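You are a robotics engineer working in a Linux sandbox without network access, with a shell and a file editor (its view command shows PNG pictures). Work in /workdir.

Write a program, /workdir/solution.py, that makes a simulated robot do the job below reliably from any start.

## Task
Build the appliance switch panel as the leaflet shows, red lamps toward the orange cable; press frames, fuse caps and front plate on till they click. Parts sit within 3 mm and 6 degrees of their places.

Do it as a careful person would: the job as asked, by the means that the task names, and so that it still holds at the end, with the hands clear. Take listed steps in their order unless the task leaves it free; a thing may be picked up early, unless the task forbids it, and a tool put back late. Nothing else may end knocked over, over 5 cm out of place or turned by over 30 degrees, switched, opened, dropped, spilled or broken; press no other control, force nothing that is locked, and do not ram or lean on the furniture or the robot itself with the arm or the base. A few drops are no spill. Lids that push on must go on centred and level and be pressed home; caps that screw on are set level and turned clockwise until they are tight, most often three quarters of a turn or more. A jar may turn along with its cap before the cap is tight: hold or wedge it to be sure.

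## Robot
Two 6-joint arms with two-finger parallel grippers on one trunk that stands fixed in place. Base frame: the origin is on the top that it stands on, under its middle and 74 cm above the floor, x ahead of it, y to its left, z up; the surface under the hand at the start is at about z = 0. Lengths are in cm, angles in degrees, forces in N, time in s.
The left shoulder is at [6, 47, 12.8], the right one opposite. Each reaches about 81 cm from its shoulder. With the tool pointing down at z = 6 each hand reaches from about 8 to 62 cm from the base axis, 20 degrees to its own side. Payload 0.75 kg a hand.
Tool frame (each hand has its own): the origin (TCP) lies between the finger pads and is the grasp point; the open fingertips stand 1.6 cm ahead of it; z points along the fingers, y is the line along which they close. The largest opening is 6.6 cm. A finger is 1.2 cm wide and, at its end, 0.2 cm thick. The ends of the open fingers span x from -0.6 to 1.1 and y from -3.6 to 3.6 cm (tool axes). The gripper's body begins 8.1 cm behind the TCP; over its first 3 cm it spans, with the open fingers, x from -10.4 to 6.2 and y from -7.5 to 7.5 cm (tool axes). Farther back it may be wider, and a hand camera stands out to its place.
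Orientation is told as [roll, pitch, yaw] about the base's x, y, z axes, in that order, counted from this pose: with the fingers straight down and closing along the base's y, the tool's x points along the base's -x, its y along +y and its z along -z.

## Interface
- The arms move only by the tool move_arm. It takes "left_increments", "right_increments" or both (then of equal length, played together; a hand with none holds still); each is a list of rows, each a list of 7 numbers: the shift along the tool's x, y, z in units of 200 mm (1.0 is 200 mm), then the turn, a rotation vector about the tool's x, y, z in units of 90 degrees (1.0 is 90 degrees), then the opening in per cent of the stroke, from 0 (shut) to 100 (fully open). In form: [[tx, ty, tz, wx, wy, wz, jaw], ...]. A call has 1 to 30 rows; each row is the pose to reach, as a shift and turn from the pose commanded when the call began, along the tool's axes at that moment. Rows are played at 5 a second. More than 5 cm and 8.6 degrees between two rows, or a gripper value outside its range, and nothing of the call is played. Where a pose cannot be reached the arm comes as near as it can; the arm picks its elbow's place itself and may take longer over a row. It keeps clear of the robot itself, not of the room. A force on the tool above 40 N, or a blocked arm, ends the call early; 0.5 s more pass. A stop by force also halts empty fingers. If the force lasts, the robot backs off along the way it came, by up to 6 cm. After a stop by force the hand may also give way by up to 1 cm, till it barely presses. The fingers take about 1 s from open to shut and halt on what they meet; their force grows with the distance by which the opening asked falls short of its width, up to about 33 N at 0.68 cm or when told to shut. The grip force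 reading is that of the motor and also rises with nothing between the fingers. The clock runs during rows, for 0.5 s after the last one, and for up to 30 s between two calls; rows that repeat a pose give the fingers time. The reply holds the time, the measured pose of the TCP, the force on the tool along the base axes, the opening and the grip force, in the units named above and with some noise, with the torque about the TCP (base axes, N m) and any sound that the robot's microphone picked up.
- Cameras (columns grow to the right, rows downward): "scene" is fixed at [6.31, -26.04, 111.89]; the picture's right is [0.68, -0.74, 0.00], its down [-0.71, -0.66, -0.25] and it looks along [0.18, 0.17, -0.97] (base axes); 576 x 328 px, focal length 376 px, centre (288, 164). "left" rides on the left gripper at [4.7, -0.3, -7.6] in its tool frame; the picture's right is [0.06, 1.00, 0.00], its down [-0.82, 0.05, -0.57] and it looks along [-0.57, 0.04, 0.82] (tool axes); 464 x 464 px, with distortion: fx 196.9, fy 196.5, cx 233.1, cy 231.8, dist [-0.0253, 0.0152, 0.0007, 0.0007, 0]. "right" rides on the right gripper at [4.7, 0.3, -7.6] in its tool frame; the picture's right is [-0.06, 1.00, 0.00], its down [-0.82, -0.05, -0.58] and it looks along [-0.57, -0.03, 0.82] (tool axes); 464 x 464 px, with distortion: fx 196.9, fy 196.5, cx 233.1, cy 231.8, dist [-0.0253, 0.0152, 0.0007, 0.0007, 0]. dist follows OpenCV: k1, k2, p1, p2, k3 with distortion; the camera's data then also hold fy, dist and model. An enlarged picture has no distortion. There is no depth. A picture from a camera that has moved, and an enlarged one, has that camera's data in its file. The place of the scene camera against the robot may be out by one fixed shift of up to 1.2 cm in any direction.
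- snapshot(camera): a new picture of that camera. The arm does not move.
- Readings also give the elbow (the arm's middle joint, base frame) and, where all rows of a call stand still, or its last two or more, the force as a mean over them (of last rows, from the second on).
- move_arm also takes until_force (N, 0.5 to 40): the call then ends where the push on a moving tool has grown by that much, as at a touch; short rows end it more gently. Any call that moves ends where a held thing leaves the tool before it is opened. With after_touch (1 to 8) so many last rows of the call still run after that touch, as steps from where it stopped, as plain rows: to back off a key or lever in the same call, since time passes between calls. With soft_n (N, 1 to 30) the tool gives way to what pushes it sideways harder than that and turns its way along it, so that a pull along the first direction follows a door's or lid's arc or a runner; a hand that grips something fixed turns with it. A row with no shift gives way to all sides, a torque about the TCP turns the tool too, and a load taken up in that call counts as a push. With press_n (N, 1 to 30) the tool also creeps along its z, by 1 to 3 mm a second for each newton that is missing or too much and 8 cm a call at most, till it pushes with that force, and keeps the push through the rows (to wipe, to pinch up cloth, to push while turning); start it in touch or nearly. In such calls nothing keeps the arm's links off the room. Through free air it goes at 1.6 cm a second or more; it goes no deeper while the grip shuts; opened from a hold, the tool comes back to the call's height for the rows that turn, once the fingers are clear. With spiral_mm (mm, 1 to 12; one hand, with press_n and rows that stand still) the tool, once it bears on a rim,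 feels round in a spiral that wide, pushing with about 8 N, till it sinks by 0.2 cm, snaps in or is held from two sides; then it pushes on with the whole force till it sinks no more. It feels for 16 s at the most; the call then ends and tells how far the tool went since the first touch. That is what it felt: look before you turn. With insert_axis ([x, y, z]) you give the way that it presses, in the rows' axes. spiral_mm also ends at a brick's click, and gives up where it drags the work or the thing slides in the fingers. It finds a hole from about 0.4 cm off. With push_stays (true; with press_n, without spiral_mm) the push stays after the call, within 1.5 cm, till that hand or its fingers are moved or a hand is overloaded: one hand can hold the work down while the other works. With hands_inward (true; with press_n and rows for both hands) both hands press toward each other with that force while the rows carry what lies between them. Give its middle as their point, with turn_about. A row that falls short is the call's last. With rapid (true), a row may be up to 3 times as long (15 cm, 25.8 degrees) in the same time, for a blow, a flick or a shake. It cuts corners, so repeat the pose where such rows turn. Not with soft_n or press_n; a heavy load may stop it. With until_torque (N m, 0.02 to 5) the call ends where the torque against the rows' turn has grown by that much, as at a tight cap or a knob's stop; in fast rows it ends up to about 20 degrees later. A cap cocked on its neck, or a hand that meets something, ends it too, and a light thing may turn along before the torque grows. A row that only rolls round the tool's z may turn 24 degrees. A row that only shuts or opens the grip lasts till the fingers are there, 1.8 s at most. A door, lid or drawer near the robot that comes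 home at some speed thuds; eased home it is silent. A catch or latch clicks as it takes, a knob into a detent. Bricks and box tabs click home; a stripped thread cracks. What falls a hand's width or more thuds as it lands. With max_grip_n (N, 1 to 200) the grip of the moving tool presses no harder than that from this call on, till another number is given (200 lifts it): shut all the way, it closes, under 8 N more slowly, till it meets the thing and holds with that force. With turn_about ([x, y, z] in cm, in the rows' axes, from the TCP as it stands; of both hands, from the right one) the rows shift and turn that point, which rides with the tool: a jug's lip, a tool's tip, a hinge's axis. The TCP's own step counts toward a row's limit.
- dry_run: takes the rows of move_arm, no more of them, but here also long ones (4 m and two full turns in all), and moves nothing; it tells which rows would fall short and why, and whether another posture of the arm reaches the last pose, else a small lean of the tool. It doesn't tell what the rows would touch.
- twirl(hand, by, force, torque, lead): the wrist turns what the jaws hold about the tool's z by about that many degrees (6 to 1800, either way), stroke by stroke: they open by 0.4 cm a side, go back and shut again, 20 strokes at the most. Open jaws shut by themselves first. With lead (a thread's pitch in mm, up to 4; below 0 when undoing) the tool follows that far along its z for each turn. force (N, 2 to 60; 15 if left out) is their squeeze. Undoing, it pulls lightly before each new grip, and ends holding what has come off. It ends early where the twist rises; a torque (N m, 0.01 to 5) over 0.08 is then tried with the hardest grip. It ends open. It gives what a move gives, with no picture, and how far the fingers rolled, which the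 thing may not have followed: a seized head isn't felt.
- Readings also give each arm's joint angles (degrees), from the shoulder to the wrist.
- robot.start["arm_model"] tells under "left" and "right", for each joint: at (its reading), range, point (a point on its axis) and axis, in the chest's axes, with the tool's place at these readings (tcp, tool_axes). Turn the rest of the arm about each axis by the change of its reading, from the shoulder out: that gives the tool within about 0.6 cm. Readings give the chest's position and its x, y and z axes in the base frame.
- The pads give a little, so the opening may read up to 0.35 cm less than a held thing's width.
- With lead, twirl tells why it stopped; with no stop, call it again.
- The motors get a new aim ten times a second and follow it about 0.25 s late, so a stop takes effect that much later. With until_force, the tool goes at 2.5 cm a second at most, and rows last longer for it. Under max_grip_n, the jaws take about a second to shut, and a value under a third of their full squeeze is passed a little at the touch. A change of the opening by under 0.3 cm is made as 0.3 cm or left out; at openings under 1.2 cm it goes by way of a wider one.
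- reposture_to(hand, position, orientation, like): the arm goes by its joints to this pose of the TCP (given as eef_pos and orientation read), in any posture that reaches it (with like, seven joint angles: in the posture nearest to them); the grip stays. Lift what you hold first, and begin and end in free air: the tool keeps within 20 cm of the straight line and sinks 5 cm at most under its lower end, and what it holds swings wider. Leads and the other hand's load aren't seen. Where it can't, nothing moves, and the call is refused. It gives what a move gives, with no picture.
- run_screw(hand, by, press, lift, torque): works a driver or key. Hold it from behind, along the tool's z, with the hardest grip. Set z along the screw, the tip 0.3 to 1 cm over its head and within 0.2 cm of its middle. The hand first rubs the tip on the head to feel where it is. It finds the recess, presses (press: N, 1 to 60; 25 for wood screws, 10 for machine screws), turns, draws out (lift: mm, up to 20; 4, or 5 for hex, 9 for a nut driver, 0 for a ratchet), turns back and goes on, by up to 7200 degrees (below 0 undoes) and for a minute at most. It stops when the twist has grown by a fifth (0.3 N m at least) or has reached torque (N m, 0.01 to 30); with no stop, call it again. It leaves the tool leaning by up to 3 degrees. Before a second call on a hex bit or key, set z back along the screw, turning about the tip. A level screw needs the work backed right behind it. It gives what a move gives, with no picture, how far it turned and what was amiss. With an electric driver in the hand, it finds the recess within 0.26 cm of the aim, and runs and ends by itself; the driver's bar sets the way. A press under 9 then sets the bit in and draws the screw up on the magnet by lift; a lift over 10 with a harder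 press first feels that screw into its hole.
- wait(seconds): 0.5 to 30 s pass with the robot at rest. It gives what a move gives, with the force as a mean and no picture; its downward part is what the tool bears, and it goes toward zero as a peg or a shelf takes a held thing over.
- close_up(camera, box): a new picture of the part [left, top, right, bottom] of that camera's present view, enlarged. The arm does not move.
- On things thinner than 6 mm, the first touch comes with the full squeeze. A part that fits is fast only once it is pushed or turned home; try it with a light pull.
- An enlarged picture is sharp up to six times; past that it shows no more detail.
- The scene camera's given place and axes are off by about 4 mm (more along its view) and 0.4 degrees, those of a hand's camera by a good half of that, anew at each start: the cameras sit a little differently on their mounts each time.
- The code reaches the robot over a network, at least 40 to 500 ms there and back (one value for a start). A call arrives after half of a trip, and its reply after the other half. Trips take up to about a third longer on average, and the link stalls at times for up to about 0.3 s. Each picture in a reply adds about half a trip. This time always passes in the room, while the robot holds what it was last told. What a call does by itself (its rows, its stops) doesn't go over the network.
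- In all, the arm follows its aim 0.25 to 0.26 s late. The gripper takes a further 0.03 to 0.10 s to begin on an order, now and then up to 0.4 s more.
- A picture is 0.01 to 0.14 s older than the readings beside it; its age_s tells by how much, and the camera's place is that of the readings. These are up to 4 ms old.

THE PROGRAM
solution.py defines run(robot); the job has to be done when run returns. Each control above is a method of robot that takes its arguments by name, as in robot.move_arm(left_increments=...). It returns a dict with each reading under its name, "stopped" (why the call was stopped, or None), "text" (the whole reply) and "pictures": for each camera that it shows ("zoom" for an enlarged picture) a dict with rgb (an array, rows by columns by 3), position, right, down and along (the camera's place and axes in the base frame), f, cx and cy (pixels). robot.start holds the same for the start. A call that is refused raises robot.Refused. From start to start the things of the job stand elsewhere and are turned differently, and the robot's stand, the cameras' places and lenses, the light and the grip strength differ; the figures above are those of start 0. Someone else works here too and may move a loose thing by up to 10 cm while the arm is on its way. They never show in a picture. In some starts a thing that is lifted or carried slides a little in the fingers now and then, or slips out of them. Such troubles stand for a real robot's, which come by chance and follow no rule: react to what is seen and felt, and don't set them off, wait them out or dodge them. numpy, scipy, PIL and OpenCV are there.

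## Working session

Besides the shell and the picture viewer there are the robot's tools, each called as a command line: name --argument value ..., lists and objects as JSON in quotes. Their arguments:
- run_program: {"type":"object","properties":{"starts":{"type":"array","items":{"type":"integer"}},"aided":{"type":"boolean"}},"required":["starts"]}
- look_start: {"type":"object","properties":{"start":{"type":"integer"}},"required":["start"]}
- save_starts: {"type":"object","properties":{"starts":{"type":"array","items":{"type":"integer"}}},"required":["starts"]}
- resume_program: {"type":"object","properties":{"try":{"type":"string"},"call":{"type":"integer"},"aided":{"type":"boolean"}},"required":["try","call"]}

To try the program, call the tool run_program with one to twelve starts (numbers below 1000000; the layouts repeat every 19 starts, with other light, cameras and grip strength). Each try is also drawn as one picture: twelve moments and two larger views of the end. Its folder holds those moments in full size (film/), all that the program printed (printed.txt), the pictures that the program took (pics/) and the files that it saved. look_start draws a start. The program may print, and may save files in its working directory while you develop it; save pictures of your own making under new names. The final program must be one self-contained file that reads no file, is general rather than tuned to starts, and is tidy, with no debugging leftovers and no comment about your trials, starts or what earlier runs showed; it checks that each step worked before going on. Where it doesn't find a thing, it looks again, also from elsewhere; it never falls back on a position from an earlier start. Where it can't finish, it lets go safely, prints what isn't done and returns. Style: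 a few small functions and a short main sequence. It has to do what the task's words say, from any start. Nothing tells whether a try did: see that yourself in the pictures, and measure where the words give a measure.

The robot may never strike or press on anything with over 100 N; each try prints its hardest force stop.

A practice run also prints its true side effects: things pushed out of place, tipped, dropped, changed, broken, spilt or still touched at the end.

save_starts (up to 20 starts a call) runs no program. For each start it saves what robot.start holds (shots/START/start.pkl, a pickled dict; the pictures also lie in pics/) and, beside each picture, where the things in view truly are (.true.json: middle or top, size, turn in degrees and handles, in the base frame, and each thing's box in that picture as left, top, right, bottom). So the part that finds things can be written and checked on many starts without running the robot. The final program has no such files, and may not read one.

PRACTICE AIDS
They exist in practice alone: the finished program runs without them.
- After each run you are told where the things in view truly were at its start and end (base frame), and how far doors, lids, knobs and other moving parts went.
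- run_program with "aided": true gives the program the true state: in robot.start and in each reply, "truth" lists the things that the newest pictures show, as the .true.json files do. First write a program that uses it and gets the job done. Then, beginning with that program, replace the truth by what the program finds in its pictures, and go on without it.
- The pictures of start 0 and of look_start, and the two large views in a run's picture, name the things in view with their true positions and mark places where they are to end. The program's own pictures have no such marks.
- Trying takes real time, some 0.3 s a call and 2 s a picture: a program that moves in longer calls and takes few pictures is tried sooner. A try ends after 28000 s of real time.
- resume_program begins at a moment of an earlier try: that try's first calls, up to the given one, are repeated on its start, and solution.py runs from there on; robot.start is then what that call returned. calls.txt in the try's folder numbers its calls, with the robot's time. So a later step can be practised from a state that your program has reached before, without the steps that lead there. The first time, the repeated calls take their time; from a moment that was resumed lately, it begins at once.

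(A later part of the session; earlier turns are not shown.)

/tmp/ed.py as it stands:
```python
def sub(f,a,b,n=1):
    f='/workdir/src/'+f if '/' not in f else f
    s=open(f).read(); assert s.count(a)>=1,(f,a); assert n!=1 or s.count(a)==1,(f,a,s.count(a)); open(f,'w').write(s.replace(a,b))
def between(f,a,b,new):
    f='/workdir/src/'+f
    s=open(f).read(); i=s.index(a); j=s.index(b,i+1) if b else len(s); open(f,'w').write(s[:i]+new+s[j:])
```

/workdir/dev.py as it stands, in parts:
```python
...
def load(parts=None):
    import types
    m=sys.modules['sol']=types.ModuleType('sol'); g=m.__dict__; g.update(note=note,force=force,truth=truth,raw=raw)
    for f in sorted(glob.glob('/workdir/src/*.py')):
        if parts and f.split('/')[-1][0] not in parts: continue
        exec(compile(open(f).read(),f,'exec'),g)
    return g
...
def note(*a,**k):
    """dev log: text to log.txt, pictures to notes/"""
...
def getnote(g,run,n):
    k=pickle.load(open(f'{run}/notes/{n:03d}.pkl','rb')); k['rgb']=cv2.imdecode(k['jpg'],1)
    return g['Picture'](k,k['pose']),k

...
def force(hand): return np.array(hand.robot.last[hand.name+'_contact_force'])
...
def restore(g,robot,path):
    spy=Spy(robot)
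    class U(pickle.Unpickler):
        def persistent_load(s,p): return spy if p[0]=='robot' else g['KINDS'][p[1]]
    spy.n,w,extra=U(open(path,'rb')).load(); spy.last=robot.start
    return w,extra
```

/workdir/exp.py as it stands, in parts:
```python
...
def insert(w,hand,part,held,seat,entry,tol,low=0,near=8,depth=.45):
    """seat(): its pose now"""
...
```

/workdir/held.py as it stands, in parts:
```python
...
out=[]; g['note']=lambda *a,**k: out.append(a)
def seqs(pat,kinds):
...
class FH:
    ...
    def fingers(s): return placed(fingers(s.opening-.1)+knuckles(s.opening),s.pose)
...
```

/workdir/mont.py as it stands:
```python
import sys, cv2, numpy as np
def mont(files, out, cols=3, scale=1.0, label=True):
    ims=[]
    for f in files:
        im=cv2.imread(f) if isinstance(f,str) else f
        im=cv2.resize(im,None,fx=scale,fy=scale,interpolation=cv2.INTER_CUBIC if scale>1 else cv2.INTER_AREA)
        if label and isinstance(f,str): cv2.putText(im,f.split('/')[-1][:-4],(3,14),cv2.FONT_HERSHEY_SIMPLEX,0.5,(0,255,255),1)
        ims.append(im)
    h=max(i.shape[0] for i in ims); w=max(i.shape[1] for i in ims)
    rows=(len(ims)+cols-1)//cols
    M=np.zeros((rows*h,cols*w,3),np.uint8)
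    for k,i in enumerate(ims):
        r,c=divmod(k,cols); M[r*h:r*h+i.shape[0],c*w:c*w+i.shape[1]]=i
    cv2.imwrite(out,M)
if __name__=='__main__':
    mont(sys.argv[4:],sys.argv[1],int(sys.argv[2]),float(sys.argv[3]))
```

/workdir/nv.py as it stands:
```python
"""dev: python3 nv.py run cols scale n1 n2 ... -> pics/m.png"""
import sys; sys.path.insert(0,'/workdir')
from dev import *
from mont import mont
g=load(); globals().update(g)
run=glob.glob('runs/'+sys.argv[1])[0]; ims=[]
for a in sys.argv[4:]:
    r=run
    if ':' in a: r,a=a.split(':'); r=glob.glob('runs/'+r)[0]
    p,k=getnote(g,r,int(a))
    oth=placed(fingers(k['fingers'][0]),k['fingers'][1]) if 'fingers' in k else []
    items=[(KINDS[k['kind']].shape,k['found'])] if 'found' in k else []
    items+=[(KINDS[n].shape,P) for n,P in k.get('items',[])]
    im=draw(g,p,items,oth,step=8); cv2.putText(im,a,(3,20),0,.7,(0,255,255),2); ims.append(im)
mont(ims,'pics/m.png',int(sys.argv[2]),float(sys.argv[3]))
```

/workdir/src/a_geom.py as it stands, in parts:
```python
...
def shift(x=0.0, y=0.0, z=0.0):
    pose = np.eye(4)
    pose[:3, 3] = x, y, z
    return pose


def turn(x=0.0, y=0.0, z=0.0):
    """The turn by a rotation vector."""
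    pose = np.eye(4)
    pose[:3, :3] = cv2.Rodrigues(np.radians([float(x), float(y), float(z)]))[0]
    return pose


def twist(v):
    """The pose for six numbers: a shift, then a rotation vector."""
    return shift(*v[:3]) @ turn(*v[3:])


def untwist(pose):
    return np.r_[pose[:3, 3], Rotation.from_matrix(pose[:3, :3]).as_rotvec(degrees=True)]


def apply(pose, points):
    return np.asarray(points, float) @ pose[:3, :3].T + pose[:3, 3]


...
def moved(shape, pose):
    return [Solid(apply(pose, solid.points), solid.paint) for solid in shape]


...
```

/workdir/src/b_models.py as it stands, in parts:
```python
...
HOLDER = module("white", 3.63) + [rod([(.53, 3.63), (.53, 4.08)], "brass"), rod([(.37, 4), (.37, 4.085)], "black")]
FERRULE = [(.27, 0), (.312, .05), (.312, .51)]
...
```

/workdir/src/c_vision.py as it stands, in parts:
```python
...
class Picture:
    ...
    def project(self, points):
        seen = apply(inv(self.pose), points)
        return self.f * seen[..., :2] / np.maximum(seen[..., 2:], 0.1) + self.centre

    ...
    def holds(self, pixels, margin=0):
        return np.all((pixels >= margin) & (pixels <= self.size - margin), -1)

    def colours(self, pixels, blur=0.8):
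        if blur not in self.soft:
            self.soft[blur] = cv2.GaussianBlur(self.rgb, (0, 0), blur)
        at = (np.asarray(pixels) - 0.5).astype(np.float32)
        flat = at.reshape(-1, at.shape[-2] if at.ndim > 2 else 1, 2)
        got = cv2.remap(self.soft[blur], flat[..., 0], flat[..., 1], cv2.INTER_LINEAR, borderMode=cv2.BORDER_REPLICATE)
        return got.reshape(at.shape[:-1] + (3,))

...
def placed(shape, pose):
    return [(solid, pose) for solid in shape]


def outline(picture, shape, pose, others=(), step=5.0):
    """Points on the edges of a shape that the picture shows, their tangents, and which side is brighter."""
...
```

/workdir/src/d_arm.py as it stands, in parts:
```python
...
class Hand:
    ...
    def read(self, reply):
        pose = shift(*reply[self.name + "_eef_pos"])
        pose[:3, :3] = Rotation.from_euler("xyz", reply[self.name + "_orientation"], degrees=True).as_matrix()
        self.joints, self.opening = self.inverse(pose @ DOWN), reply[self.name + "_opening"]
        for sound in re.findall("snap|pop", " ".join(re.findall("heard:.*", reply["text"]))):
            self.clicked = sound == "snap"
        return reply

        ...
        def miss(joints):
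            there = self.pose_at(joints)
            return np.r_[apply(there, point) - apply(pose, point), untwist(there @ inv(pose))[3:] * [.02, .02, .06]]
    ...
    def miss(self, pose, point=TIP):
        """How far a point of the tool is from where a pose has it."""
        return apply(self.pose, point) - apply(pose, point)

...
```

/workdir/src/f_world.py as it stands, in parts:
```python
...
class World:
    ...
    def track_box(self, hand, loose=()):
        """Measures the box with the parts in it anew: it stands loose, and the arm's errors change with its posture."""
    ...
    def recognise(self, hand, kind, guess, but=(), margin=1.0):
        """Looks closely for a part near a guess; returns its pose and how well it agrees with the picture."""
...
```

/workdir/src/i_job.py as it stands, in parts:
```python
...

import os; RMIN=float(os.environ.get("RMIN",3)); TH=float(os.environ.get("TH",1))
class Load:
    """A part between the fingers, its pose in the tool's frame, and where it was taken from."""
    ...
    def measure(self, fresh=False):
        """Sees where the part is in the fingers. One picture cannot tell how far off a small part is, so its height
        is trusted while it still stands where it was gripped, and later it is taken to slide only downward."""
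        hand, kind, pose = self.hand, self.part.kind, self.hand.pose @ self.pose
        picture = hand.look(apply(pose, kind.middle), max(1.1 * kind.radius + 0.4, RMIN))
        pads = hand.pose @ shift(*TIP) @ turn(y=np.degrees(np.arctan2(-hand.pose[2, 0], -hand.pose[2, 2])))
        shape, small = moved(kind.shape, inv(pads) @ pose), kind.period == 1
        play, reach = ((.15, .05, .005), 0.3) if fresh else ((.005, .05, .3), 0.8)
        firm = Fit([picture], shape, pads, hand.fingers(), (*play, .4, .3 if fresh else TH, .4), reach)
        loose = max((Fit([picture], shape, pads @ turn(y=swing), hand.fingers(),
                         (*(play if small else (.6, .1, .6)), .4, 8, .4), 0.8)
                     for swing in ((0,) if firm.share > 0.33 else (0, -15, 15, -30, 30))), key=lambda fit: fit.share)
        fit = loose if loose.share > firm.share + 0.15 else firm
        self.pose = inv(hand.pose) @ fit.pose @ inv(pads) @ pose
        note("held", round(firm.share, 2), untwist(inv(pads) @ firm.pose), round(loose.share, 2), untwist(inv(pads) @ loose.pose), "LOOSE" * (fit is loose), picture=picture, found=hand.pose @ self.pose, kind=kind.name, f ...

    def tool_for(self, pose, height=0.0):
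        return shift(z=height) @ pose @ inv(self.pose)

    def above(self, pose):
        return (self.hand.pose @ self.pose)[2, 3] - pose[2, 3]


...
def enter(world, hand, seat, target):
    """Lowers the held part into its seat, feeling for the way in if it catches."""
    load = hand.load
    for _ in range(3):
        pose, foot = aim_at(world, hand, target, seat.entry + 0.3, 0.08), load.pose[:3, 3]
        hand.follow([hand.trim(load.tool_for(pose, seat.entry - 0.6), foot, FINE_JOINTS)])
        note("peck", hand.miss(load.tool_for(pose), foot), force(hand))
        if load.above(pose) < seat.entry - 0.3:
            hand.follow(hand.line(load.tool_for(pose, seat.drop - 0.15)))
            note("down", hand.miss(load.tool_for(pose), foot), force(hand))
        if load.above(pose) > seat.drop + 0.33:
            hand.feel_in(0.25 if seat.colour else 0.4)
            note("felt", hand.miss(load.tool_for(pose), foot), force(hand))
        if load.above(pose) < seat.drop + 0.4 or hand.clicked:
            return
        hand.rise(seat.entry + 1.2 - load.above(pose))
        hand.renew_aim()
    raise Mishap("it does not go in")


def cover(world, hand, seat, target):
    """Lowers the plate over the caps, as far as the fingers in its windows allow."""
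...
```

```bash
cd /workdir && RMIN=1 TH=2 python3 held.py '027*' fuse all | cut -c1-170
```

```text
19 #126 0.33 -0.01 -0.02 -0.00 +0 | #127 0.51 -0.07 -0.01 -0.08 -2 | #128 0.44 -0.06 -0.01 -0.08 -2 down [0.15 0.01 0.  ]
19 #135 0.38 -0.03 -0.01 -0.00 +0 | #136 0.51 -0.07 -0.01 -0.06 -1 | #137 0.43 -0.06 -0.01 -0.06 -1 down [ 0.   -0.06  0.  ]
19 #143 0.39 +0.00 -0.06 +0.00 -0 | #144 0.45 -0.07 -0.02 -0.04 -3 | #145 0.44 -0.06 -0.00 -0.06 -2 felt [0.84 0.17 0.  ]
20 #118 0.42 +0.03 +0.03 -0.01 +0 | #119 0.50 -0.02 +0.02 -0.10 -1 | #120 0.58 -0.05 +0.02 -0.05 -3 felt [-0.32  0.08  0.11]
20 #127 0.52 +0.02 -0.01 -0.00 -0 | #128 0.57 -0.05 +0.03 -0.07 -2 | #129 0.53 -0.05 +0.02 -0.07 -2 down [ 0.1  -0.1  -0.03]
20 #135 0.41 +0.01 +0.04 -0.00 +0 | #136 0.51 -0.04 +0.01 -0.09 -2 | #137 0.52 -0.05 +0.01 -0.07 -2 down [ 0.21  0.   -0.02]
20 #143 0.56 +0.04 -0.00 +0.00 +0 | #144 0.50 +0.02 -0.01 -0.18 -1 | #145 0.58 -0.02 -0.01 -0.09 -2 felt [-0.16  0.04 -0.01]
21 #122 0.32 +0.02 +0.06 -0.00 -0 | #123 0.49 -0.04 -0.00 -0.13 -1 | #124 0.51 -0.04 -0.01 -0.12 -1 down [ 0.31 -0.04 -0.07]
21 #131 0.42 +0.01 +0.03 -0.00 +0 | #132 0.57 -0.03 -0.00 -0.09 -1 | #133 0.59 -0.03 -0.01 -0.08 -1 felt [-0.07  0.06  0.01]
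21 #139 0.27 -0.03 -0.01 +0.00 +0 | #140 0.50 -0.08 -0.03 -0.06 -1 | #141 0.53 -0.07 -0.03 -0.08 -1 down [ 0.03  0.02 -0.01]
21 #147 0.34 +0.00 +0.03 +0.00 -0 | #148 0.56 +0.02 -0.02 -0.24 +1 | #149 0.54 +0.02 -0.03 -0.23 +1 down [ 0.01 -0.09 -0.  ]
22 #119 0.43 +0.01 +0.06 -0.00 -0 | #120 0.48 -0.07 -0.02 -0.10 -2 | #121 0.63 -0.09 -0.02 -0.04 -3 down [ 0.09 -0.03 -0.02]
22 #128 0.33 +0.00 +0.04 +0.00 -0 | #129 0.52 -0.07 +0.01 -0.10 -2 | #130 0.64 -0.08 -0.01 -0.05 -3 felt [-0.32  0.02  0.06]
22 #136 0.27 -0.01 +0.07 +0.00 -0 | #137 0.34L-0.11 -0.02 -0.10 -3 | #138 0.44 -0.09 -0.02 -0.13 -2 down [ 0.08 -0.03 -0.02]
22 #144 0.30 -0.02 -0.02 +0.00 +0 | #145 0.58 -0.06 -0.03 -0.03 -1 | #146 0.52 -0.05 -0.03 -0.03 -1 down [-0.19 -0.06  0.05]
23 #124 0.37 -0.03 -0.04 +0.00 +0 | #125 0.61 -0.12 -0.02 -0.13 -2 | #126 0.59 -0.14 -0.02 -0.08 -3 down [ 0.08 -0.05 -0.02]
23 #133 0.37 +0.04 +0.01 -0.01 +0 | #134 0.56 -0.04 +0.02 -0.10 -2 | #135 0.55 -0.03 +0.02 -0.10 -2 felt [-0.25  0.07  0.12]
23 #143 0.35 +0.02 +0.06 -0.00 +0 | #144 0.41 -0.09 +0.06 -0.07 -3 | #145 0.55 -0.09 +0.06 -0.06 -3 down [ 0.27 -0.04 -0.08]
23 #151 0.39 +0.01 -0.03 -0.00 -0 | #152 0.62 -0.07 +0.00 -0.02 -2 | #153 0.58 -0.06 +0.01 -0.01 -2 felt [-0.15  0.05  0.03]
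25 #114 0.38 +0.03 -0.01 -0.00 +0 | #115 0.50 -0.07 -0.00 -0.11 -2 | #116 0.53 -0.08 -0.00 -0.07 -3 down [ 0.09  0.07 -0.02]
25 #123 0.41 +0.03 +0.05 -0.01 +0 | #124 0.50 -0.06 -0.01 -0.06 -2 | #125 0.63 -0.08 -0.02 +0.01 -4 down [ 0.22 -0.01 -0.07]
25 #131 0.41 +0.06 +0.05 -0.01 +0 | #132 0.48 -0.03 -0.02 -0.11 -2 | #133 0.49 -0.02 -0.02 -0.10 -2 down [ 0.2  -0.03 -0.04]
25 #139 0.38 -0.00 +0.05 +0.00 -0 | #140 0.64 -0.05 +0.00 -0.04 -1 | #141 0.58 -0.05 -0.01 -0.02 -1 down [ 0.03 -0.08 -0.  ]
27 #133 0.35 +0.01 +0.04 -0.00 +0 | #134 0.39L-0.16 +0.05 -0.06 -4 | #135 0.59 -0.17 +0.04 -0.04 -4 felt [-0.16 -0.07  0.04]
27 #142 0.29 +0.02 -0.01 -0.00 +0 | #143 0.52 -0.04 -0.03 -0.05 -2 | #144 0.51 -0.03 -0.02 -0.05 -1 felt [-0.08 -0.08  0.02]
27 #150 0.33 +0.00 -0.00 -0.00 +0 | #151 0.45 -0.06 -0.02 -0.09 -2 | #152 0.51 -0.07 -0.03 -0.07 -2 felt [-0.24 -0.05  0.02]
27 #158 0.34 -0.01 +0.04 +0.00 -0 | #159 0.36L-0.10 -0.02 -0.03 -3 | #160 0.55 -0.08 -0.03 -0.06 -2 felt [ 0.08 -0.01 -0.01]
30 #134 0.36 +0.01 +0.02 -0.00 +0 | #135 0.55 -0.03 -0.02 -0.12 -1 | #136 0.50 -0.03 -0.02 -0.12 -1 down [ 0.06 -0.09  0.  ]
30 #143 0.37 +0.02 -0.03 -0.00 +0 | #144 0.36L-0.03 -0.03 -0.07 -2 | #145 0.51 -0.03 -0.03 -0.07 -1 down [0.06 0.01 0.  ]
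30 #151 0.40 -0.01 +0.01 -0.00 +0 | #152 0.49 -0.03 -0.02 -0.01 -1 | #153 0.54 -0.00 -0.03 -0.05 +0 down [-0.01  0.1   0.  ]
30 #159 0.50 -0.01 -0.02 -0.00 +0 | #160 0.30 +0.03 -0.02 -0.37 +1 | #161 0.32L-0.06 -0.02 -0.13 -2 down [ 0.04 -0.02  0.  ]
33 #120 0.48 +0.04 +0.02 -0.01 +0 | #121 0.47 -0.05 +0.02 -0.10 -2 | #122 0.58 -0.07 +0.01 -0.05 -4 down [ 0.06 -0.03 -0.02]
33 #129 0.48 +0.02 -0.01 -0.00 +0 | #130 0.57 -0.04 -0.00 -0.08 -1 | #131 0.56 -0.01 +0.01 +0.01 -1 down [ 0.14 -0.04 -0.05]
33 #137 0.37 +0.02 +0.06 -0.00 -0 | #138 0.44 -0.06 +0.03 -0.12 -3 | #139 0.50 -0.07 +0.01 -0.08 -3 down [ 0.21 -0.02 -0.01]
33 #145 0.40 +0.00 -0.05 +0.00 -0 | #146 0.56 -0.02 -0.01 -0.04 -1 | #147 0.48 -0.02 -0.00 -0.05 -1 down [ 0.1  -0.09  0.  ]
35 #129 0.51 -0.01 -0.01 +0.00 +0 | #130 0.54 -0.07 +0.01 -0.06 -2 | #131 0.63 -0.09 +0.00 -0.01 -3 felt [-0.51 -0.01  0.16]
35 #138 0.46 -0.00 +0.03 +0.00 -0 | #139 0.53 -0.05 +0.03 -0.05 -1 | #140 0.60 -0.05 +0.02 -0.03 -2 down [ 0.2  -0.04 -0.04]
35 #146 0.53 -0.01 -0.01 -0.00 +0 | #147 0.51 -0.07 +0.00 -0.07 -2 | #148 0.60 -0.08 +0.00 -0.04 -2 down [ 0.21 -0.05 -0.02]
35 #154 0.31 -0.04 +0.00 +0.00 +0 | #155 0.57 -0.04 -0.01 -0.00 +0 | #156 0.54 -0.04 -0.00 +0.00 -0 down [-0.17 -0.03  0.05]
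36 #120 0.32 -0.02 -0.02 -0.00 +0 | #121 0.31 +0.02 -0.02 -0.39 +1 | #122 0.35 -0.02 -0.02 -0.28 -1 felt [0.24 0.07 0.  ]
36 #129 0.44 +0.02 -0.02 +0.00 +0 | #130 0.34L-0.04 -0.03 -0.07 -2 | #131 0.53 -0.04 -0.03 -0.08 -2 down [0.06 0.07 0.  ]
36 #137 0.35 +0.02 +0.02 +0.00 -0 | #138 0.32 -0.01 -0.01 -0.17 -1 | #139 0.54 -0.04 -0.02 -0.10 -2 down [0.   0.11 0.  ]
36 #145 0.46 +0.00 -0.01 -0.00 +0 | #146 0.24 +0.01 -0.01 -0.38 +0 | #147 0.19L-0.07 -0.02 -0.17 -3 down [ 0.1  -0.04  0.  ]
37 #126 0.34 +0.02 -0.00 +0.00 -0 | #127 0.39L-0.07 -0.04 -0.06 -3 | #128 0.56 -0.05 -0.04 -0.09 -2 down [ 0.03 -0.    0.  ]
37 #135 0.36 +0.01 +0.01 +0.00 +0 | #136 0.51 -0.03 -0.04 -0.06 -1 | #137 0.58 -0.03 -0.04 -0.06 -1 down [0.06 0.08 0.  ]
37 #143 0.50 +0.00 +0.01 +0.00 +0 | #144 0.61 -0.04 -0.01 -0.08 -1 | #145 0.62 -0.04 -0.02 -0.10 -1 down [-0.08 -0.07 -0.  ]
37 #151 0.46 +0.01 -0.01 +0.00 +0 | #152 0.38L-0.04 -0.03 -0.13 -2 | #153 0.60 -0.04 -0.04 -0.13 -2 down [0.14 0.02 0.  ]
47 loose 9 share [0.27 0.33 0.5 ] median [ 0.06 -0.02  0.2 ] mad [0.09 0.04 0.12] p90 [0.28 0.09 0.42]
```

```bash
cd /workdir && cat > /tmp/v1.py <<'E'
import sys; sys.path.insert(0,'/workdir')
from held import *
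from mont import mont
ims=[]
for run,n0,dn in (('027_start22',119,1),('027_start22',119,2),('027_start37',143,2),('027_start30',151,1),('027_start37',None,1),('027_start33',154,1)):
    if n0 is None: n0=[c for c in seqs(run,['cap'])][0]['n'][0]
    p,k=getnote(g,'runs/'+run,n0); P=inv(k['fingers'][1])@k['before']
    p,k=getnote(g,'runs/'+run,n0+dn); pose=k['fingers'][1]@P; kind=KINDS[k['kind']]
    e=outline(p,kind.shape,pose,placed(fingers(k['fingers'][0]-.1),k['fingers'][1]),7); px=p.project(apply(pose,e[0]))
    im=cv2.resize((np.clip(p.rgb[:,:,::-1]*1.3,0,1)**.6*255).astype(np.uint8),None,fx=2,fy=2,interpolation=cv2.INTER_CUBIC)
    for q in px: cv2.circle(im,tuple(np.rint((q*2-.5)*16).astype(int).tolist()),16,(0,0,255),-1,cv2.LINE_AA,4)
    c=(p.project(apply(pose,kind.middle))*2).astype(int); h=230 if k['kind']=='fuse' else 330; w=h*2//3
    ims.append(cv2.resize(im[max(c[1]-h,0):c[1]+h,c[0]-w:c[0]+w],(306,460)))
mont(ims,'pics/m.png',3,1)
E
python3 /tmp/v1.py
```

```text
(no output)
```

View /workdir/pics/m.png

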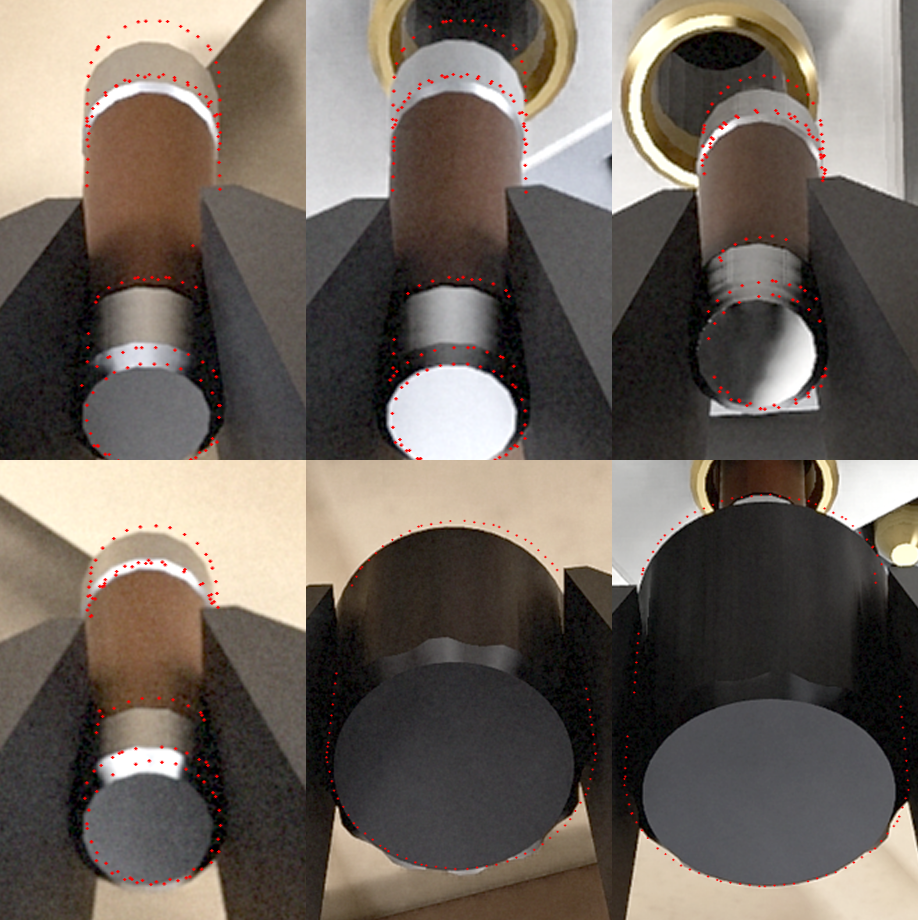

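```bash
cd /workdir && cat > /tmp/s1.py <<'E'
import sys; sys.path.insert(0,'/workdir')
from held import *
what=sys.argv[1]; D=[]
for c in list(seqs('027*',[what]))[::3]:
    p,k=getnote(g,c['run'],c['n'][0]); P=inv(k['fingers'][1])@k['before']
    p,k=getnote(g,c['run'],c['n'][1+len(D)%2]); o,T=k['fingers']; D.append((p,T,P,placed(fingers(o-.1),T)))
def fuse(R,r,c,h,Lf,c2,L):
    F=[(R-c,0),(R,h),(R,Lf-c2),(r,Lf)]
    return [rod(F,'steel',sides=16),rod([(r,Lf),(r,L-Lf)],'dark',sides=16),rod([(a,L-z) for a,z in F],'steel',sides=16)]
def cap(r,R,z0,z1,t,b): return [rod([(r-b,0),(r,b+1e-3),(r,z0)],'black'),rod([(R,z0),(R,z1),(t,1.7)],'black')]
f,v,st={'fuse':(fuse,[.312,.29,.06,.06,.53,.05,2.5],[.008,.01,.015,.02,.03,.03,.04]),'cap':(cap,[.765,.785,1.2,1.6,.73,.02],[.01,.01,.2,.05,.02,.02])}[what]
def score(v,show=False,th=.3):
    sh=f(*v); F=[]
    for p,T,P,oth in D:
        pads=T@shift(*TIP)@turn(y=np.degrees(np.arctan2(-T[2,0],-T[2,2])))
        fit=Fit([p],moved(sh,inv(pads)@T@P),pads,oth,(.15,.05,.01,.3,th,.3),.2); F.append([fit.share,*untwist(inv(pads)@fit.pose)])
    if show: print(np.round(v,3).tolist(),np.mean(F,0).round(3).tolist(),np.std(F,0),flush=True)
    return np.mean(F,0)[0]
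v=np.array(v); best=score(v,1)
for it in range(2):
    for i in range(len(v)):
        for s in (1,-1):
            ok=False
            while True:
                w=v.copy(); w[i]+=s*st[i]/(1+it)
                if w[i]<0: break
                x=score(w)
                if x>best: best,v,ok=x,w,True
                else: break
            if ok: break
    score(v,1)
score(v,1,3)
E
python3 /tmp/s1.py fuse > /tmp/o1 & python3 /tmp/s1.py cap; wait; cat /tmp/o1
```

```text
[0.765, 0.785, 1.2, 1.6, 0.73, 0.02] [0.273, -0.007, -0.011, -0.001, 0.037, 0.032, -0.007] [0.06 0.03 0.02 0.   0.04 0.02 0.01]
[0.825, 0.795, 1.4, 1.6, 0.73, 0.02] [0.545, -0.061, -0.016, 0.001, -0.012, -0.061, 0.001] [0.11 0.03 0.02 0.01 0.06 0.17 0.02]
[0.82, 0.795, 1.4, 1.6, 0.73, 0.01] [0.607, -0.06, -0.016, 0.0, -0.013, -0.018, 0.003] [0.1  0.04 0.02 0.   0.06 0.17 0.02]
[0.82, 0.795, 1.4, 1.6, 0.73, 0.01] [0.633, -0.061, -0.016, -0.001, -0.034, 0.529, 0.004] [0.09 0.04 0.02 0.   0.05 1.37 0.02]
[0.312, 0.29, 0.06, 0.06, 0.53, 0.05, 2.5] [0.483, -0.047, -0.014, -0.001, -0.057, -0.067, 0.004] [0.09 0.03 0.02 0.   0.13 0.31 0.01]
[0.312, 0.31, 0.075, 0.1, 0.53, 0.02, 2.5] [0.566, -0.068, -0.011, -0.0, -0.009, -0.01, 0.003] [0.09 0.03 0.02 0.   0.11 0.34 0.01]
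[0.316, 0.305, 0.075, 0.1, 0.53, 0.035, 2.5] [0.578, -0.061, -0.013, -0.0, -0.058, -0.131, 0.003] [0.09 0.03 0.02 0.   0.14 0.39 0.01]
[0.316, 0.305, 0.075, 0.1, 0.53, 0.035, 2.5] [0.605, -0.065, -0.012, -0.0, 0.001, 0.04, 0.001] [0.1  0.03 0.02 0.   0.13 0.81 0.01]
```

```bash
cd /workdir && python3 - <<'E'
import sys; sys.path.insert(0,'/tmp')
from ed import *
between('b_models.py','FERRULE =','PLATE =','''FERRULE = [(.24, 0), (.315, .09), (.315, .49), (.298, .53)]
FUSE = [rod(FERRULE, "steel", sides=16), rod([(.298, .53), (.298, 1.97)], "dark", sides=16),
        rod([(r, 2.5 - z) for r, z in FERRULE], "steel", sides=16)]
RACKED_FUSE = [rod([(.39, 1.19), (.39, 1.2)], "dark"), rod([(.298, 1.2), (.298, 1.97)], "dark"), FUSE[2]]
CAP = [rod([(.795, 0), (.795, 1.61), (.73, 1.7)], "black")]
''')
E
cat > /tmp/r2.py <<'E'
exec(open('/tmp/r1.py').read().split('n=0\n')[0])
import collections; D=collections.defaultdict(list); n=0
for run in sorted(glob.glob('runs/027*')):
    w=None
    for l in open(run+'/log.txt'):
        m=re.match(r'saved (s\d+)',l)
        if m: w,_=restore(g,R,f'{run}/{m[1]}.pkl')
        m=re.match(r'recognise (cap|racked fuse) \[(.*)\] (\S+) (\S+) (\S+) (\S+) #(\d+)',l)
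        if m and float(m[6])>.4:
            n+=1
            if n%3: continue
            p,k=getnote(g,run,int(m[7])); out=[]; kind=KINDS[m[1]]
            W=w or restore(g,R,f'{run}/s0.pkl')[0]
            part=min((x for x in W.parts if x.kind.family==kind.family),key=lambda x:norm(x.pose[:3,3]-k['guess'][:3,3]))
            pose,Q,_=W.recognise(FH(p,k),kind,k['guess'],[part],1.0)
            D[m[1],w is None].append([float(m[5]),float(m[6]),*map(float,out[0][5].split()),k['found'][2,3],pose[2,3]])
        m=re.match(r'seated (cap|fuse) ([\d.]+) \[(.*?)\] ([\d.]+) \[(.*?)\] (AWAY)? #(\d+)',l)
        if m and not m[6]:
            p,k=getnote(g,run,int(m[7])); P=k['found']@inv(twist(np.array([float(x) for x in m[3].split()])))
            f=Fit([p],KINDS[m[1]].shape,P,placed(HOLDER,P@shift(z=-3.63 if m[1]=='cap' else -2.45))+placed(fingers(k['fingers'][0]),k['fingers'][1]),(.1,.1,.1,1.5,1.5,1.5),.2)
            D['seated',m[1]].append([float(m[2]),f.share,*untwist(inv(P)@f.pose)[:3]])
for k,v in D.items(): print(k,len(v),np.median(v,0),np.min(v,0))
E
python3 /tmp/r2.py & for k in fuse cap; do for v in "1 0.3" "1 1" "2.5 1"; do set -- $v; echo "$k $v $(RMIN=$1 TH=$2 python3 held.py '027*' $k 2>&1 | tail -1)"; done; done; wait
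```

```text
fuse 1 0.3 47 loose 27 share [0.23 0.28 0.39] median [ 0.07 -0.02  0.22] mad [0.1  0.04 0.16] p90 [0.29 0.09 0.45]
('cap', True) 13 [0.78 0.81 0.79 0.84 1.21 1.26] [0.72 0.76 0.68 0.78 1.07 1.11]
('racked fuse', True) 18 [0.82 0.79 0.81 0.79 1.26 1.26] [0.73 0.73 0.76 0.66 1.12 1.12]
('racked fuse', False) 36 [0.71 0.7  0.72 0.68 1.24 1.28] [0.54 0.6  0.53 0.49 1.06 1.14]
('seated', 'fuse') 49 [ 0.68  0.72 -0.01 -0.    0.06] [ 0.19  0.15 -0.1  -0.08 -0.02]
('cap', False) 30 [0.75 0.64 0.73 0.66 1.2  1.29] [0.67 0.45 0.67 0.48 0.96 1.13]
('seated', 'cap') 36 [ 0.66  0.68 -0.02  0.01  0.12] [ 0.55  0.58 -0.08 -0.05 -0.02]
fuse 1 1 47 loose 22 share [0.23 0.28 0.43] median [ 0.09 -0.02  0.22] mad [0.13 0.04 0.13] p90 [0.33 0.09 0.43]
fuse 2.5 1 47 loose 17 share [0.27 0.32 0.52] median [ 0.1  -0.02  0.17] mad [0.1  0.04 0.12] p90 [0.31 0.09 0.49]
cap 1 0.3 44 loose 25 share [0.26 0.31 0.48] median [ 0.04 -0.    0.14] mad [0.05 0.04 0.09] p90 [0.2  0.09 0.36]
cap 1 1 44 loose 23 share [0.26 0.31 0.5 ] median [ 0.04 -0.    0.14] mad [0.06 0.04 0.09] p90 [0.2  0.08 0.36]
cap 2.5 1 44 loose 20 share [0.28 0.32 0.51] median [ 0.04 -0.    0.14] mad [0.06 0.04 0.09] p90 [0.2  0.08 0.36]
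```

```bash
cd /workdir && RMIN=2.5 TH=1 python3 held.py '027_start2[0-3]' fuse,cap all | cut -c1-130
```

```text
20 #118 0.33L+0.22 +0.03 -0.06 +8 | #119 0.28 +0.16 +0.04 -0.46 +8 | #120 0.37 +0.20 +0.03 -0.35 +8 felt [-0.   0.1 -0. ]
20 #127 0.43 +0.02 -0.01 -0.00 +0 | #128 0.60 -0.01 +0.02 -0.08 -0 | #129 0.55 -0.01 +0.02 -0.08 -0 down [ 0.14 -0.1  -0.04]
20 #135 0.38 -0.05 -0.03 +0.00 +0 | #136 0.62 -0.05 +0.01 +0.01 +0 | #137 0.59 -0.04 +0.00 +0.01 +1 down [ 0.22  0.   -0.02]
20 #143 0.49L+0.11 +0.00 -0.01 +3 | #144 0.51 +0.17 +0.00 -0.37 +4 | #145 0.40 +0.18 +0.01 -0.38 +5 felt [0.03 0.06 0.  ]
20 #151 0.45 -0.06 +0.01 +0.01 +0 | #152 0.65 -0.04 -0.01 +0.01 +1 | #153 0.59 -0.04 -0.00 +0.01 +2 down [ 0.08 -0.05 -0.03]
20 #160 0.32L+0.01 -0.01 -0.01 +7 | #161 0.66 +0.02 -0.01 -0.01 +7 | #162 0.56 +0.02 -0.01 -0.02 +8 down [ 0.08  0.04 -0.01]
20 #169 0.34L+0.04 +0.00 -0.01 +3 | #170 0.60 +0.04 +0.00 -0.01 +3 | #171 0.50 +0.04 +0.00 -0.00 +3 down [ 0.18  0.02 -0.05]
20 #178 0.50 +0.02 +0.00 -0.00 +0 | #179 0.55 +0.02 +0.00 -0.01 +0 | #180 0.49 +0.02 +0.00 -0.01 +1 down [ 0.03  0.07 -0.  ]
21 #122 0.35 -0.08 -0.04 +0.01 +0 | #123 0.54 -0.07 -0.01 +0.04 +0 | #124 0.61 -0.06 -0.02 +0.04 +1 down [ 0.26 -0.05 -0.06]
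21 #131 0.32 +0.01 +0.03 -0.00 +0 | #132 0.61 +0.00 -0.00 -0.09 +0 | #133 0.63 -0.01 -0.01 -0.07 -0 felt [-0.05  0.06  0.01]
21 #139 0.39 -0.10 -0.04 +0.00 -0 | #140 0.56 -0.07 -0.03 +0.03 +1 | #141 0.62 -0.07 -0.03 +0.03 +1 down [ 0.01  0.02 -0.  ]
21 #147 0.36 +0.00 +0.03 +0.00 -0 | #148 0.57 +0.06 -0.02 -0.30 +3 | #149 0.55 +0.07 -0.03 -0.28 +3 down [ 0.06 -0.08 -0.01]
21 #155 0.25L+0.03 -0.05 -0.00 +7 | #156 0.72 +0.03 -0.05 -0.00 +6 | #157 0.69 +0.03 -0.05 -0.00 +7 down [ 0.06  0.01 -0.02]
21 #164 0.37L-0.01 -0.04 +0.00 +4 | #165 0.71 -0.01 -0.05 +0.00 +4 | #166 0.72 -0.00 -0.04 -0.00 +5 down [ 0.16 -0.11 -0.05]
21 #173 0.51 -0.03 -0.04 +0.00 +0 | #174 0.61 -0.02 -0.04 -0.00 +1 | #175 0.40 -0.02 -0.05 +0.01 +1 felt [-0.2   0.03 -0.  ]
21 #180 0.41 -0.02 -0.06 +0.00 +0 | #181 0.56 -0.00 -0.04 +0.01 +2 | #182 0.54 +0.00 -0.04 +0.01 +2 down [ 0.15 -0.06 -0.04]
22 #119 0.44 -0.08 -0.03 +0.01 -0 | #120 0.62 -0.07 -0.02 +0.03 +0 | #121 0.67 -0.06 -0.02 +0.03 +0 down [ 0.1  -0.02 -0.02]
22 #128 0.36 -0.08 -0.03 +0.01 +0 | #129 0.58 -0.06 +0.00 +0.02 +1 | #130 0.70 -0.06 -0.01 +0.01 +1 felt [-0.31  0.03  0.06]
22 #136 0.35 -0.10 -0.03 +0.00 +0 | #137 0.61 -0.11 -0.02 +0.01 -0 | #138 0.64 -0.11 -0.03 +0.01 -0 down [ 0.04 -0.03 -0.01]
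22 #144 0.38 -0.08 -0.02 +0.01 +0 | #145 0.59 -0.04 -0.03 +0.03 +1 | #146 0.62 -0.03 -0.03 +0.03 +1 down [-0.19 -0.06  0.05]
22 #152 0.40L-0.03 -0.02 +0.00 +5 | #153 0.68 -0.04 -0.03 +0.00 +4 | #154 0.74 -0.04 -0.03 +0.00 +4 down [ 0.11 -0.09 -0.03]
22 #161 0.28L+0.01 -0.03 +0.04 +10 | #162 0.66 +0.00 -0.03 +0.04 +10 | #163 0.58 +0.01 -0.03 +0.04 +10 down [-0.15 -0.01  0.03]
22 #170 0.28L+0.05 -0.03 -0.01 +7 | #171 0.58 +0.05 -0.03 -0.01 +7 | #172 0.40 +0.06 -0.03 +0.06 +8 down [ 0.06  0.01 -0.01]
22 #179 0.50 -0.03 -0.03 +0.00 +0 | #180 0.64 -0.02 -0.02 -0.01 +1 | #181 0.43 -0.01 -0.02 -0.01 +2 down [ 0.04 -0.03 -0.  ]
23 #124 0.33 -0.03 -0.04 +0.00 +0 | #125 0.58 -0.06 -0.02 -0.16 -0 | #126 0.60 -0.06 -0.02 -0.15 -0 down [ 0.17 -0.05 -0.03]
23 #133 0.34 +0.04 +0.00 -0.01 -0 | #134 0.64 -0.00 +0.02 -0.11 -1 | #135 0.57 -0.01 +0.02 -0.10 -1 felt [-0.23  0.07  0.11]
23 #143 0.36 +0.02 +0.06 -0.00 -0 | #144 0.40 -0.03 +0.06 -0.10 -1 | #145 0.53 -0.04 +0.05 -0.09 -1 down [ 0.32 -0.05 -0.1 ]
23 #151 0.28L+0.20 -0.02 -0.07 +8 | #152 0.29L+0.36 +0.02 -0.05 +13 | #153 0.42 +0.37 +0.02 -0.06 +13 felt [ 0.27  0.07 -0.05]
23 #159 0.37 -0.16 +0.00 +0.05 +0 | #160 0.68 -0.14 +0.01 +0.05 +1 | #161 0.50 -0.13 +0.01 +0.05 +2 down [-0.03 -0.08  0.01]
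23 #168 0.32L-0.03 +0.01 -0.01 +3 | #169 0.73 -0.04 +0.01 -0.02 +3 | #170 0.75 -0.03 +0.01 -0.02 +3 down [ 0.02  0.01 -0.01]
23 #177 0.28L+0.03 +0.01 -0.02 +6 | #178 0.59 +0.03 +0.02 -0.02 +6 | #179 0.53 +0.07 +0.02 +0.08 +6 down [ 0.  0. -0.]
23 #186 0.33 -0.16 +0.00 +0.04 +0 | #187 0.34 -0.16 -0.00 +0.03 +0 | #188 0.28 -0.16 +0.00 +0.03 +0 down [-0.02 -0.08  0.  ]
32 loose 13 share [0.28 0.32 0.53] median [ 0.05 -0.01  0.18] mad [0.08 0.04 0.09] p90 [0.25 0.09 0.31]
```

```bash
cd /workdir && python3 - <<'E'
import sys; sys.path.insert(0,'/tmp')
from ed import *
sub('b_models.py','CAP = [rod([(.795, 0), (.795, 1.61), (.73, 1.7)], "black")]','CAP = [rod([(.815, 0), (.805, 1.6), (.73, 1.7)], "black")]')
sub('i_job.py','fit = loose if loose.share > firm.share + 0.15 else firm','fit = loose if loose.share > firm.share + 0.15 + 0.1 * small and not (small and fresh) else firm')
E
python3 /tmp/r2.py & for k in fuse cap; do for v in "2.5 1"; do set -- $v; echo "$k $v $(RMIN=$1 TH=$2 python3 held.py '027*' $k x 2>&1 | grep -E 'L|loose')"; done; done; wait;  for k in switch "fuse module" frame plate; do RMIN=2.5 TH=1 python3 held.py '027*' "$k" x 2>&1 | grep -E 'L|loose'; done
```

```text
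fuse 2.5 1 36 #145 0.39 -0.03 -0.03 -0.00 +0 | #146 0.32 +0.01 -0.02 -0.33 +1 | #147 0.32L-0.08 -0.02 -0.10 -2 down [ 0.1  -0.04  0.  ]
47 loose 1 share [0.3  0.35 0.56] median [ 0.07 -0.02  0.16] mad [0.1  0.04 0.14] p90 [0.31 0.09 0.37]
('cap', True) 13 [0.78 0.81 0.78 0.81 1.21 1.2 ] [0.72 0.76 0.71 0.69 1.07 1.08]
('racked fuse', True) 18 [0.82 0.79 0.81 0.79 1.26 1.26] [0.73 0.73 0.76 0.66 1.12 1.12]
('racked fuse', False) 36 [0.71 0.7  0.72 0.68 1.24 1.28] [0.54 0.6  0.53 0.49 1.06 1.14]
('seated', 'fuse') 49 [ 0.68  0.72 -0.01 -0.    0.06] [ 0.19  0.15 -0.1  -0.08 -0.02]
('cap', False) 30 [0.75 0.64 0.74 0.62 1.2  1.14] [0.67 0.45 0.69 0.43 0.96 0.94]
('seated', 'cap') 36 [ 0.66  0.68  0.   -0.01 -0.  ] [ 0.55  0.49 -0.14 -0.14 -0.13]
cap 2.5 1 44 loose 0 share [0.33 0.42 0.56] median [ 0.   -0.    0.13] mad [0.06 0.04 0.1 ] p90 [0.23 0.09 0.36]
20 #70 0.45 -0.03 +0.01 -0.00 -0 | #71 0.52L-0.02 -0.01 +0.24 +2 | #72 0.57 -0.01 -0.04 +0.24 +2 down [-0.01 -0.01 -0.  ]
25 #74 0.21L-0.05 +0.01 +0.11 -1 | #75 0.66 -0.04 +0.02 +0.11 -1 | #76 0.65 -0.08 +0.03 +0.11 -2 down [0.06 0.08 0.04]
27 #85 0.40 -0.03 -0.00 -0.01 -0 | #86 0.42L-0.00 -0.01 +0.21 +2 | #87 0.53 -0.00 -0.01 +0.21 +3 felt [ 0.08 -0.19  0.01]
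30 #81 0.48 -0.02 +0.04 +0.00 -0 | #82 0.46L+0.15 -0.01 +0.21 +5 | #83 0.67 +0.14 -0.02 +0.20 +5 None None
33 #72 0.43L+0.07 -0.01 +0.28 +3 | #73 0.74 +0.07 -0.02 +0.27 +3 | #74 0.57 +0.07 -0.02 +0.26 +3 down [-0.09  0.01 -0.01]
33 #80 0.43L+0.00 +0.00 +0.17 -0 | #81 0.58 -0.00 +0.00 +0.18 -0 | #82 0.56 +0.00 +0.01 +0.17 -0 down [-0.05  0.02  0.  ]
35 #76 0.40 +0.10 -0.03 -0.09 +0 | #77 0.40L-0.15 +0.03 +0.17 -1 | #78 0.52 -0.22 -0.02 +0.06 -3 None None
35 #81 0.52 -0.05 +0.00 -0.01 -1 | #82 0.49L+0.01 -0.02 +0.21 +3 | #83 0.40L+0.32 -0.01 +0.36 +8 down [0.01 0.01 0.  ]
48 loose 9 share [0.37 0.41 0.52] median [-0.03 -0.01 -0.04] mad [0.04 0.03 0.04] p90 [0.11 0.09 0.16]
33 #88 0.48 +0.02 +0.04 +0.00 +0 | #89 0.55 +0.06 +0.05 +0.04 +1 | #90 0.30L+0.20 +0.06 +0.34 +4 felt [0.1  0.01 0.02]
48 loose 1 share [0.36 0.42 0.52] median [ 0.02 -0.   -0.03] mad [0.05 0.04 0.03] p90 [0.14 0.07 0.1 ]
24 loose 0 share [0.63 0.68 0.77] median [ 0.01 -0.01  0.1 ] mad [0.04 0.03 0.03] p90 [0.13 0.06 0.15]
    E=np.array(E); print(len(E),'loose',nl,'share',np.percentile(S,[2,10,50]),'median',np.median(E,0),'mad',np.median(np.abs(E-np.median(E,0)),0),'p90',np.percentile(np.abs(E),90,axis=0))
```

```bash
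cd /workdir && python3 - <<'E'
import sys; sys.path.insert(0,'/tmp')
from ed import *
f='i_job.py'
sub(f,'import os; RMIN=float(os.environ.get("RMIN",3)); TH=float(os.environ.get("TH",1))\n','')
sub(f,'RMIN','2.5'); sub(f,'.3 if fresh else TH','.3 if fresh else 1')
sub(f,'''            note("felt", hand.miss(load.tool_for(pose), foot), force(hand))
        if load.above(pose) < seat.drop + 0.4 or hand.clicked:
            return
''','''            note("felt", hand.miss(load.tool_for(pose), foot), force(hand))
            load.measure()
            world.track_box(hand)
            pose = world.box.pose @ target
            note("seen", hand.miss(load.tool_for(pose), foot))
        aside = norm(hand.miss(load.tool_for(pose), load.pose[:3, 3])[:2])
        if hand.clicked or (load.above(pose) < seat.drop + 0.4 and aside < 0.45):
            return
''')
E
awk '/^MISHAP/{p=1} p' runs/027_start19/log.txt | cut -c1-120 | grep -v '^scan' | head -20; python3 nv.py 027_start19 3 0.7 150 152 153
```

```text
MISHAP it does not lie in its seat
recognise racked fuse [48.51 64.85  1.81] 0 0 0.52 0.12 #172
PLAN brown fuse at x -3, y -1.27 in the box [ 23.4  -36.23   3.01] right 0 0.6 0.82 True [-3.   -1.27  0.9 ]
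recognise racked fuse [ 23.5  -36.06   2.94] 2 13 0.75 0.77 #173
colour 0.98
recognise racked fuse [ 52.27 -51.08   1.8 ] 0 21 0.52 0.19 #204
recognise racked fuse [48.05 65.61  1.81] 0 -6 0.49 0.12 #213
STUCK brown fuse at x -3, y -1.27 in the box no part for it could be found and reached
```

View /workdir/pics/m.png

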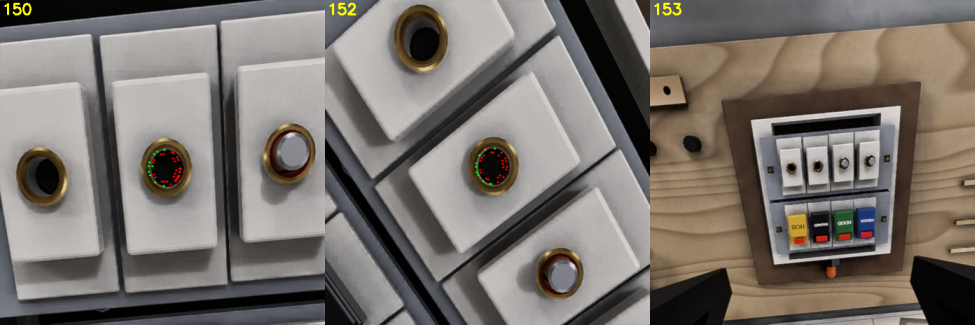

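```bash
cd /workdir && ls runs/027_start33/pics | head -5; ls runs/027_start33/film | head -20; cat > /tmp/l1.py <<'E'
import sys; sys.path.insert(0,'/workdir')
from dev import *
from mont import mont
g=load(); globals().update(g)
ims=[]
for st in (20,33,35,36,37):
    run=f'runs/027_start{st}'; w=pickle.load(open(run+'/notes/000.pkl','rb'))
    class R: start={}; Refused=Exception
    W,_=restore(g,R,run+'/s0.pkl'); B=W.bench
    best=None
    for f in sorted(glob.glob(run+'/notes/*.pkl'))[:40]:
        p,k=getnote(g,run,int(f[-7:-4]))
        u,v=np.meshgrid(np.linspace(23,-23,600),np.linspace(24,0,400)); P=apply(B,np.stack([18.0+.79*v,u,v-6.65],-1))
        px=p.project(P); n=p.holds(px).mean()
        if best is None or n>best[0]: best=n,p,px
    n,p,px=best; print(st,n)
    ims.append(np.ascontiguousarray((p.colours(px,.3)[:,:,::-1]*255*p.holds(px)[...,None]).astype(np.uint8)))
mont(ims,'pics/m.png',2,.9)
E
python3 /tmp/l1.py
```

```text
000_left.json
000_left.png
000_right.json
000_right.png
000_scene.json
00_0s.png
01_42s.png
02_75s.png
03_111s.png
04_159s.png
05_235s.png
06_366s.png
07_504s.png
08_660s.png
09_788s.png
10_923s.png
11_1039s.png
20 0.2997125
33 0.2659375
35 0.2973
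36 0.22532083333333333
37 0.2258125
```

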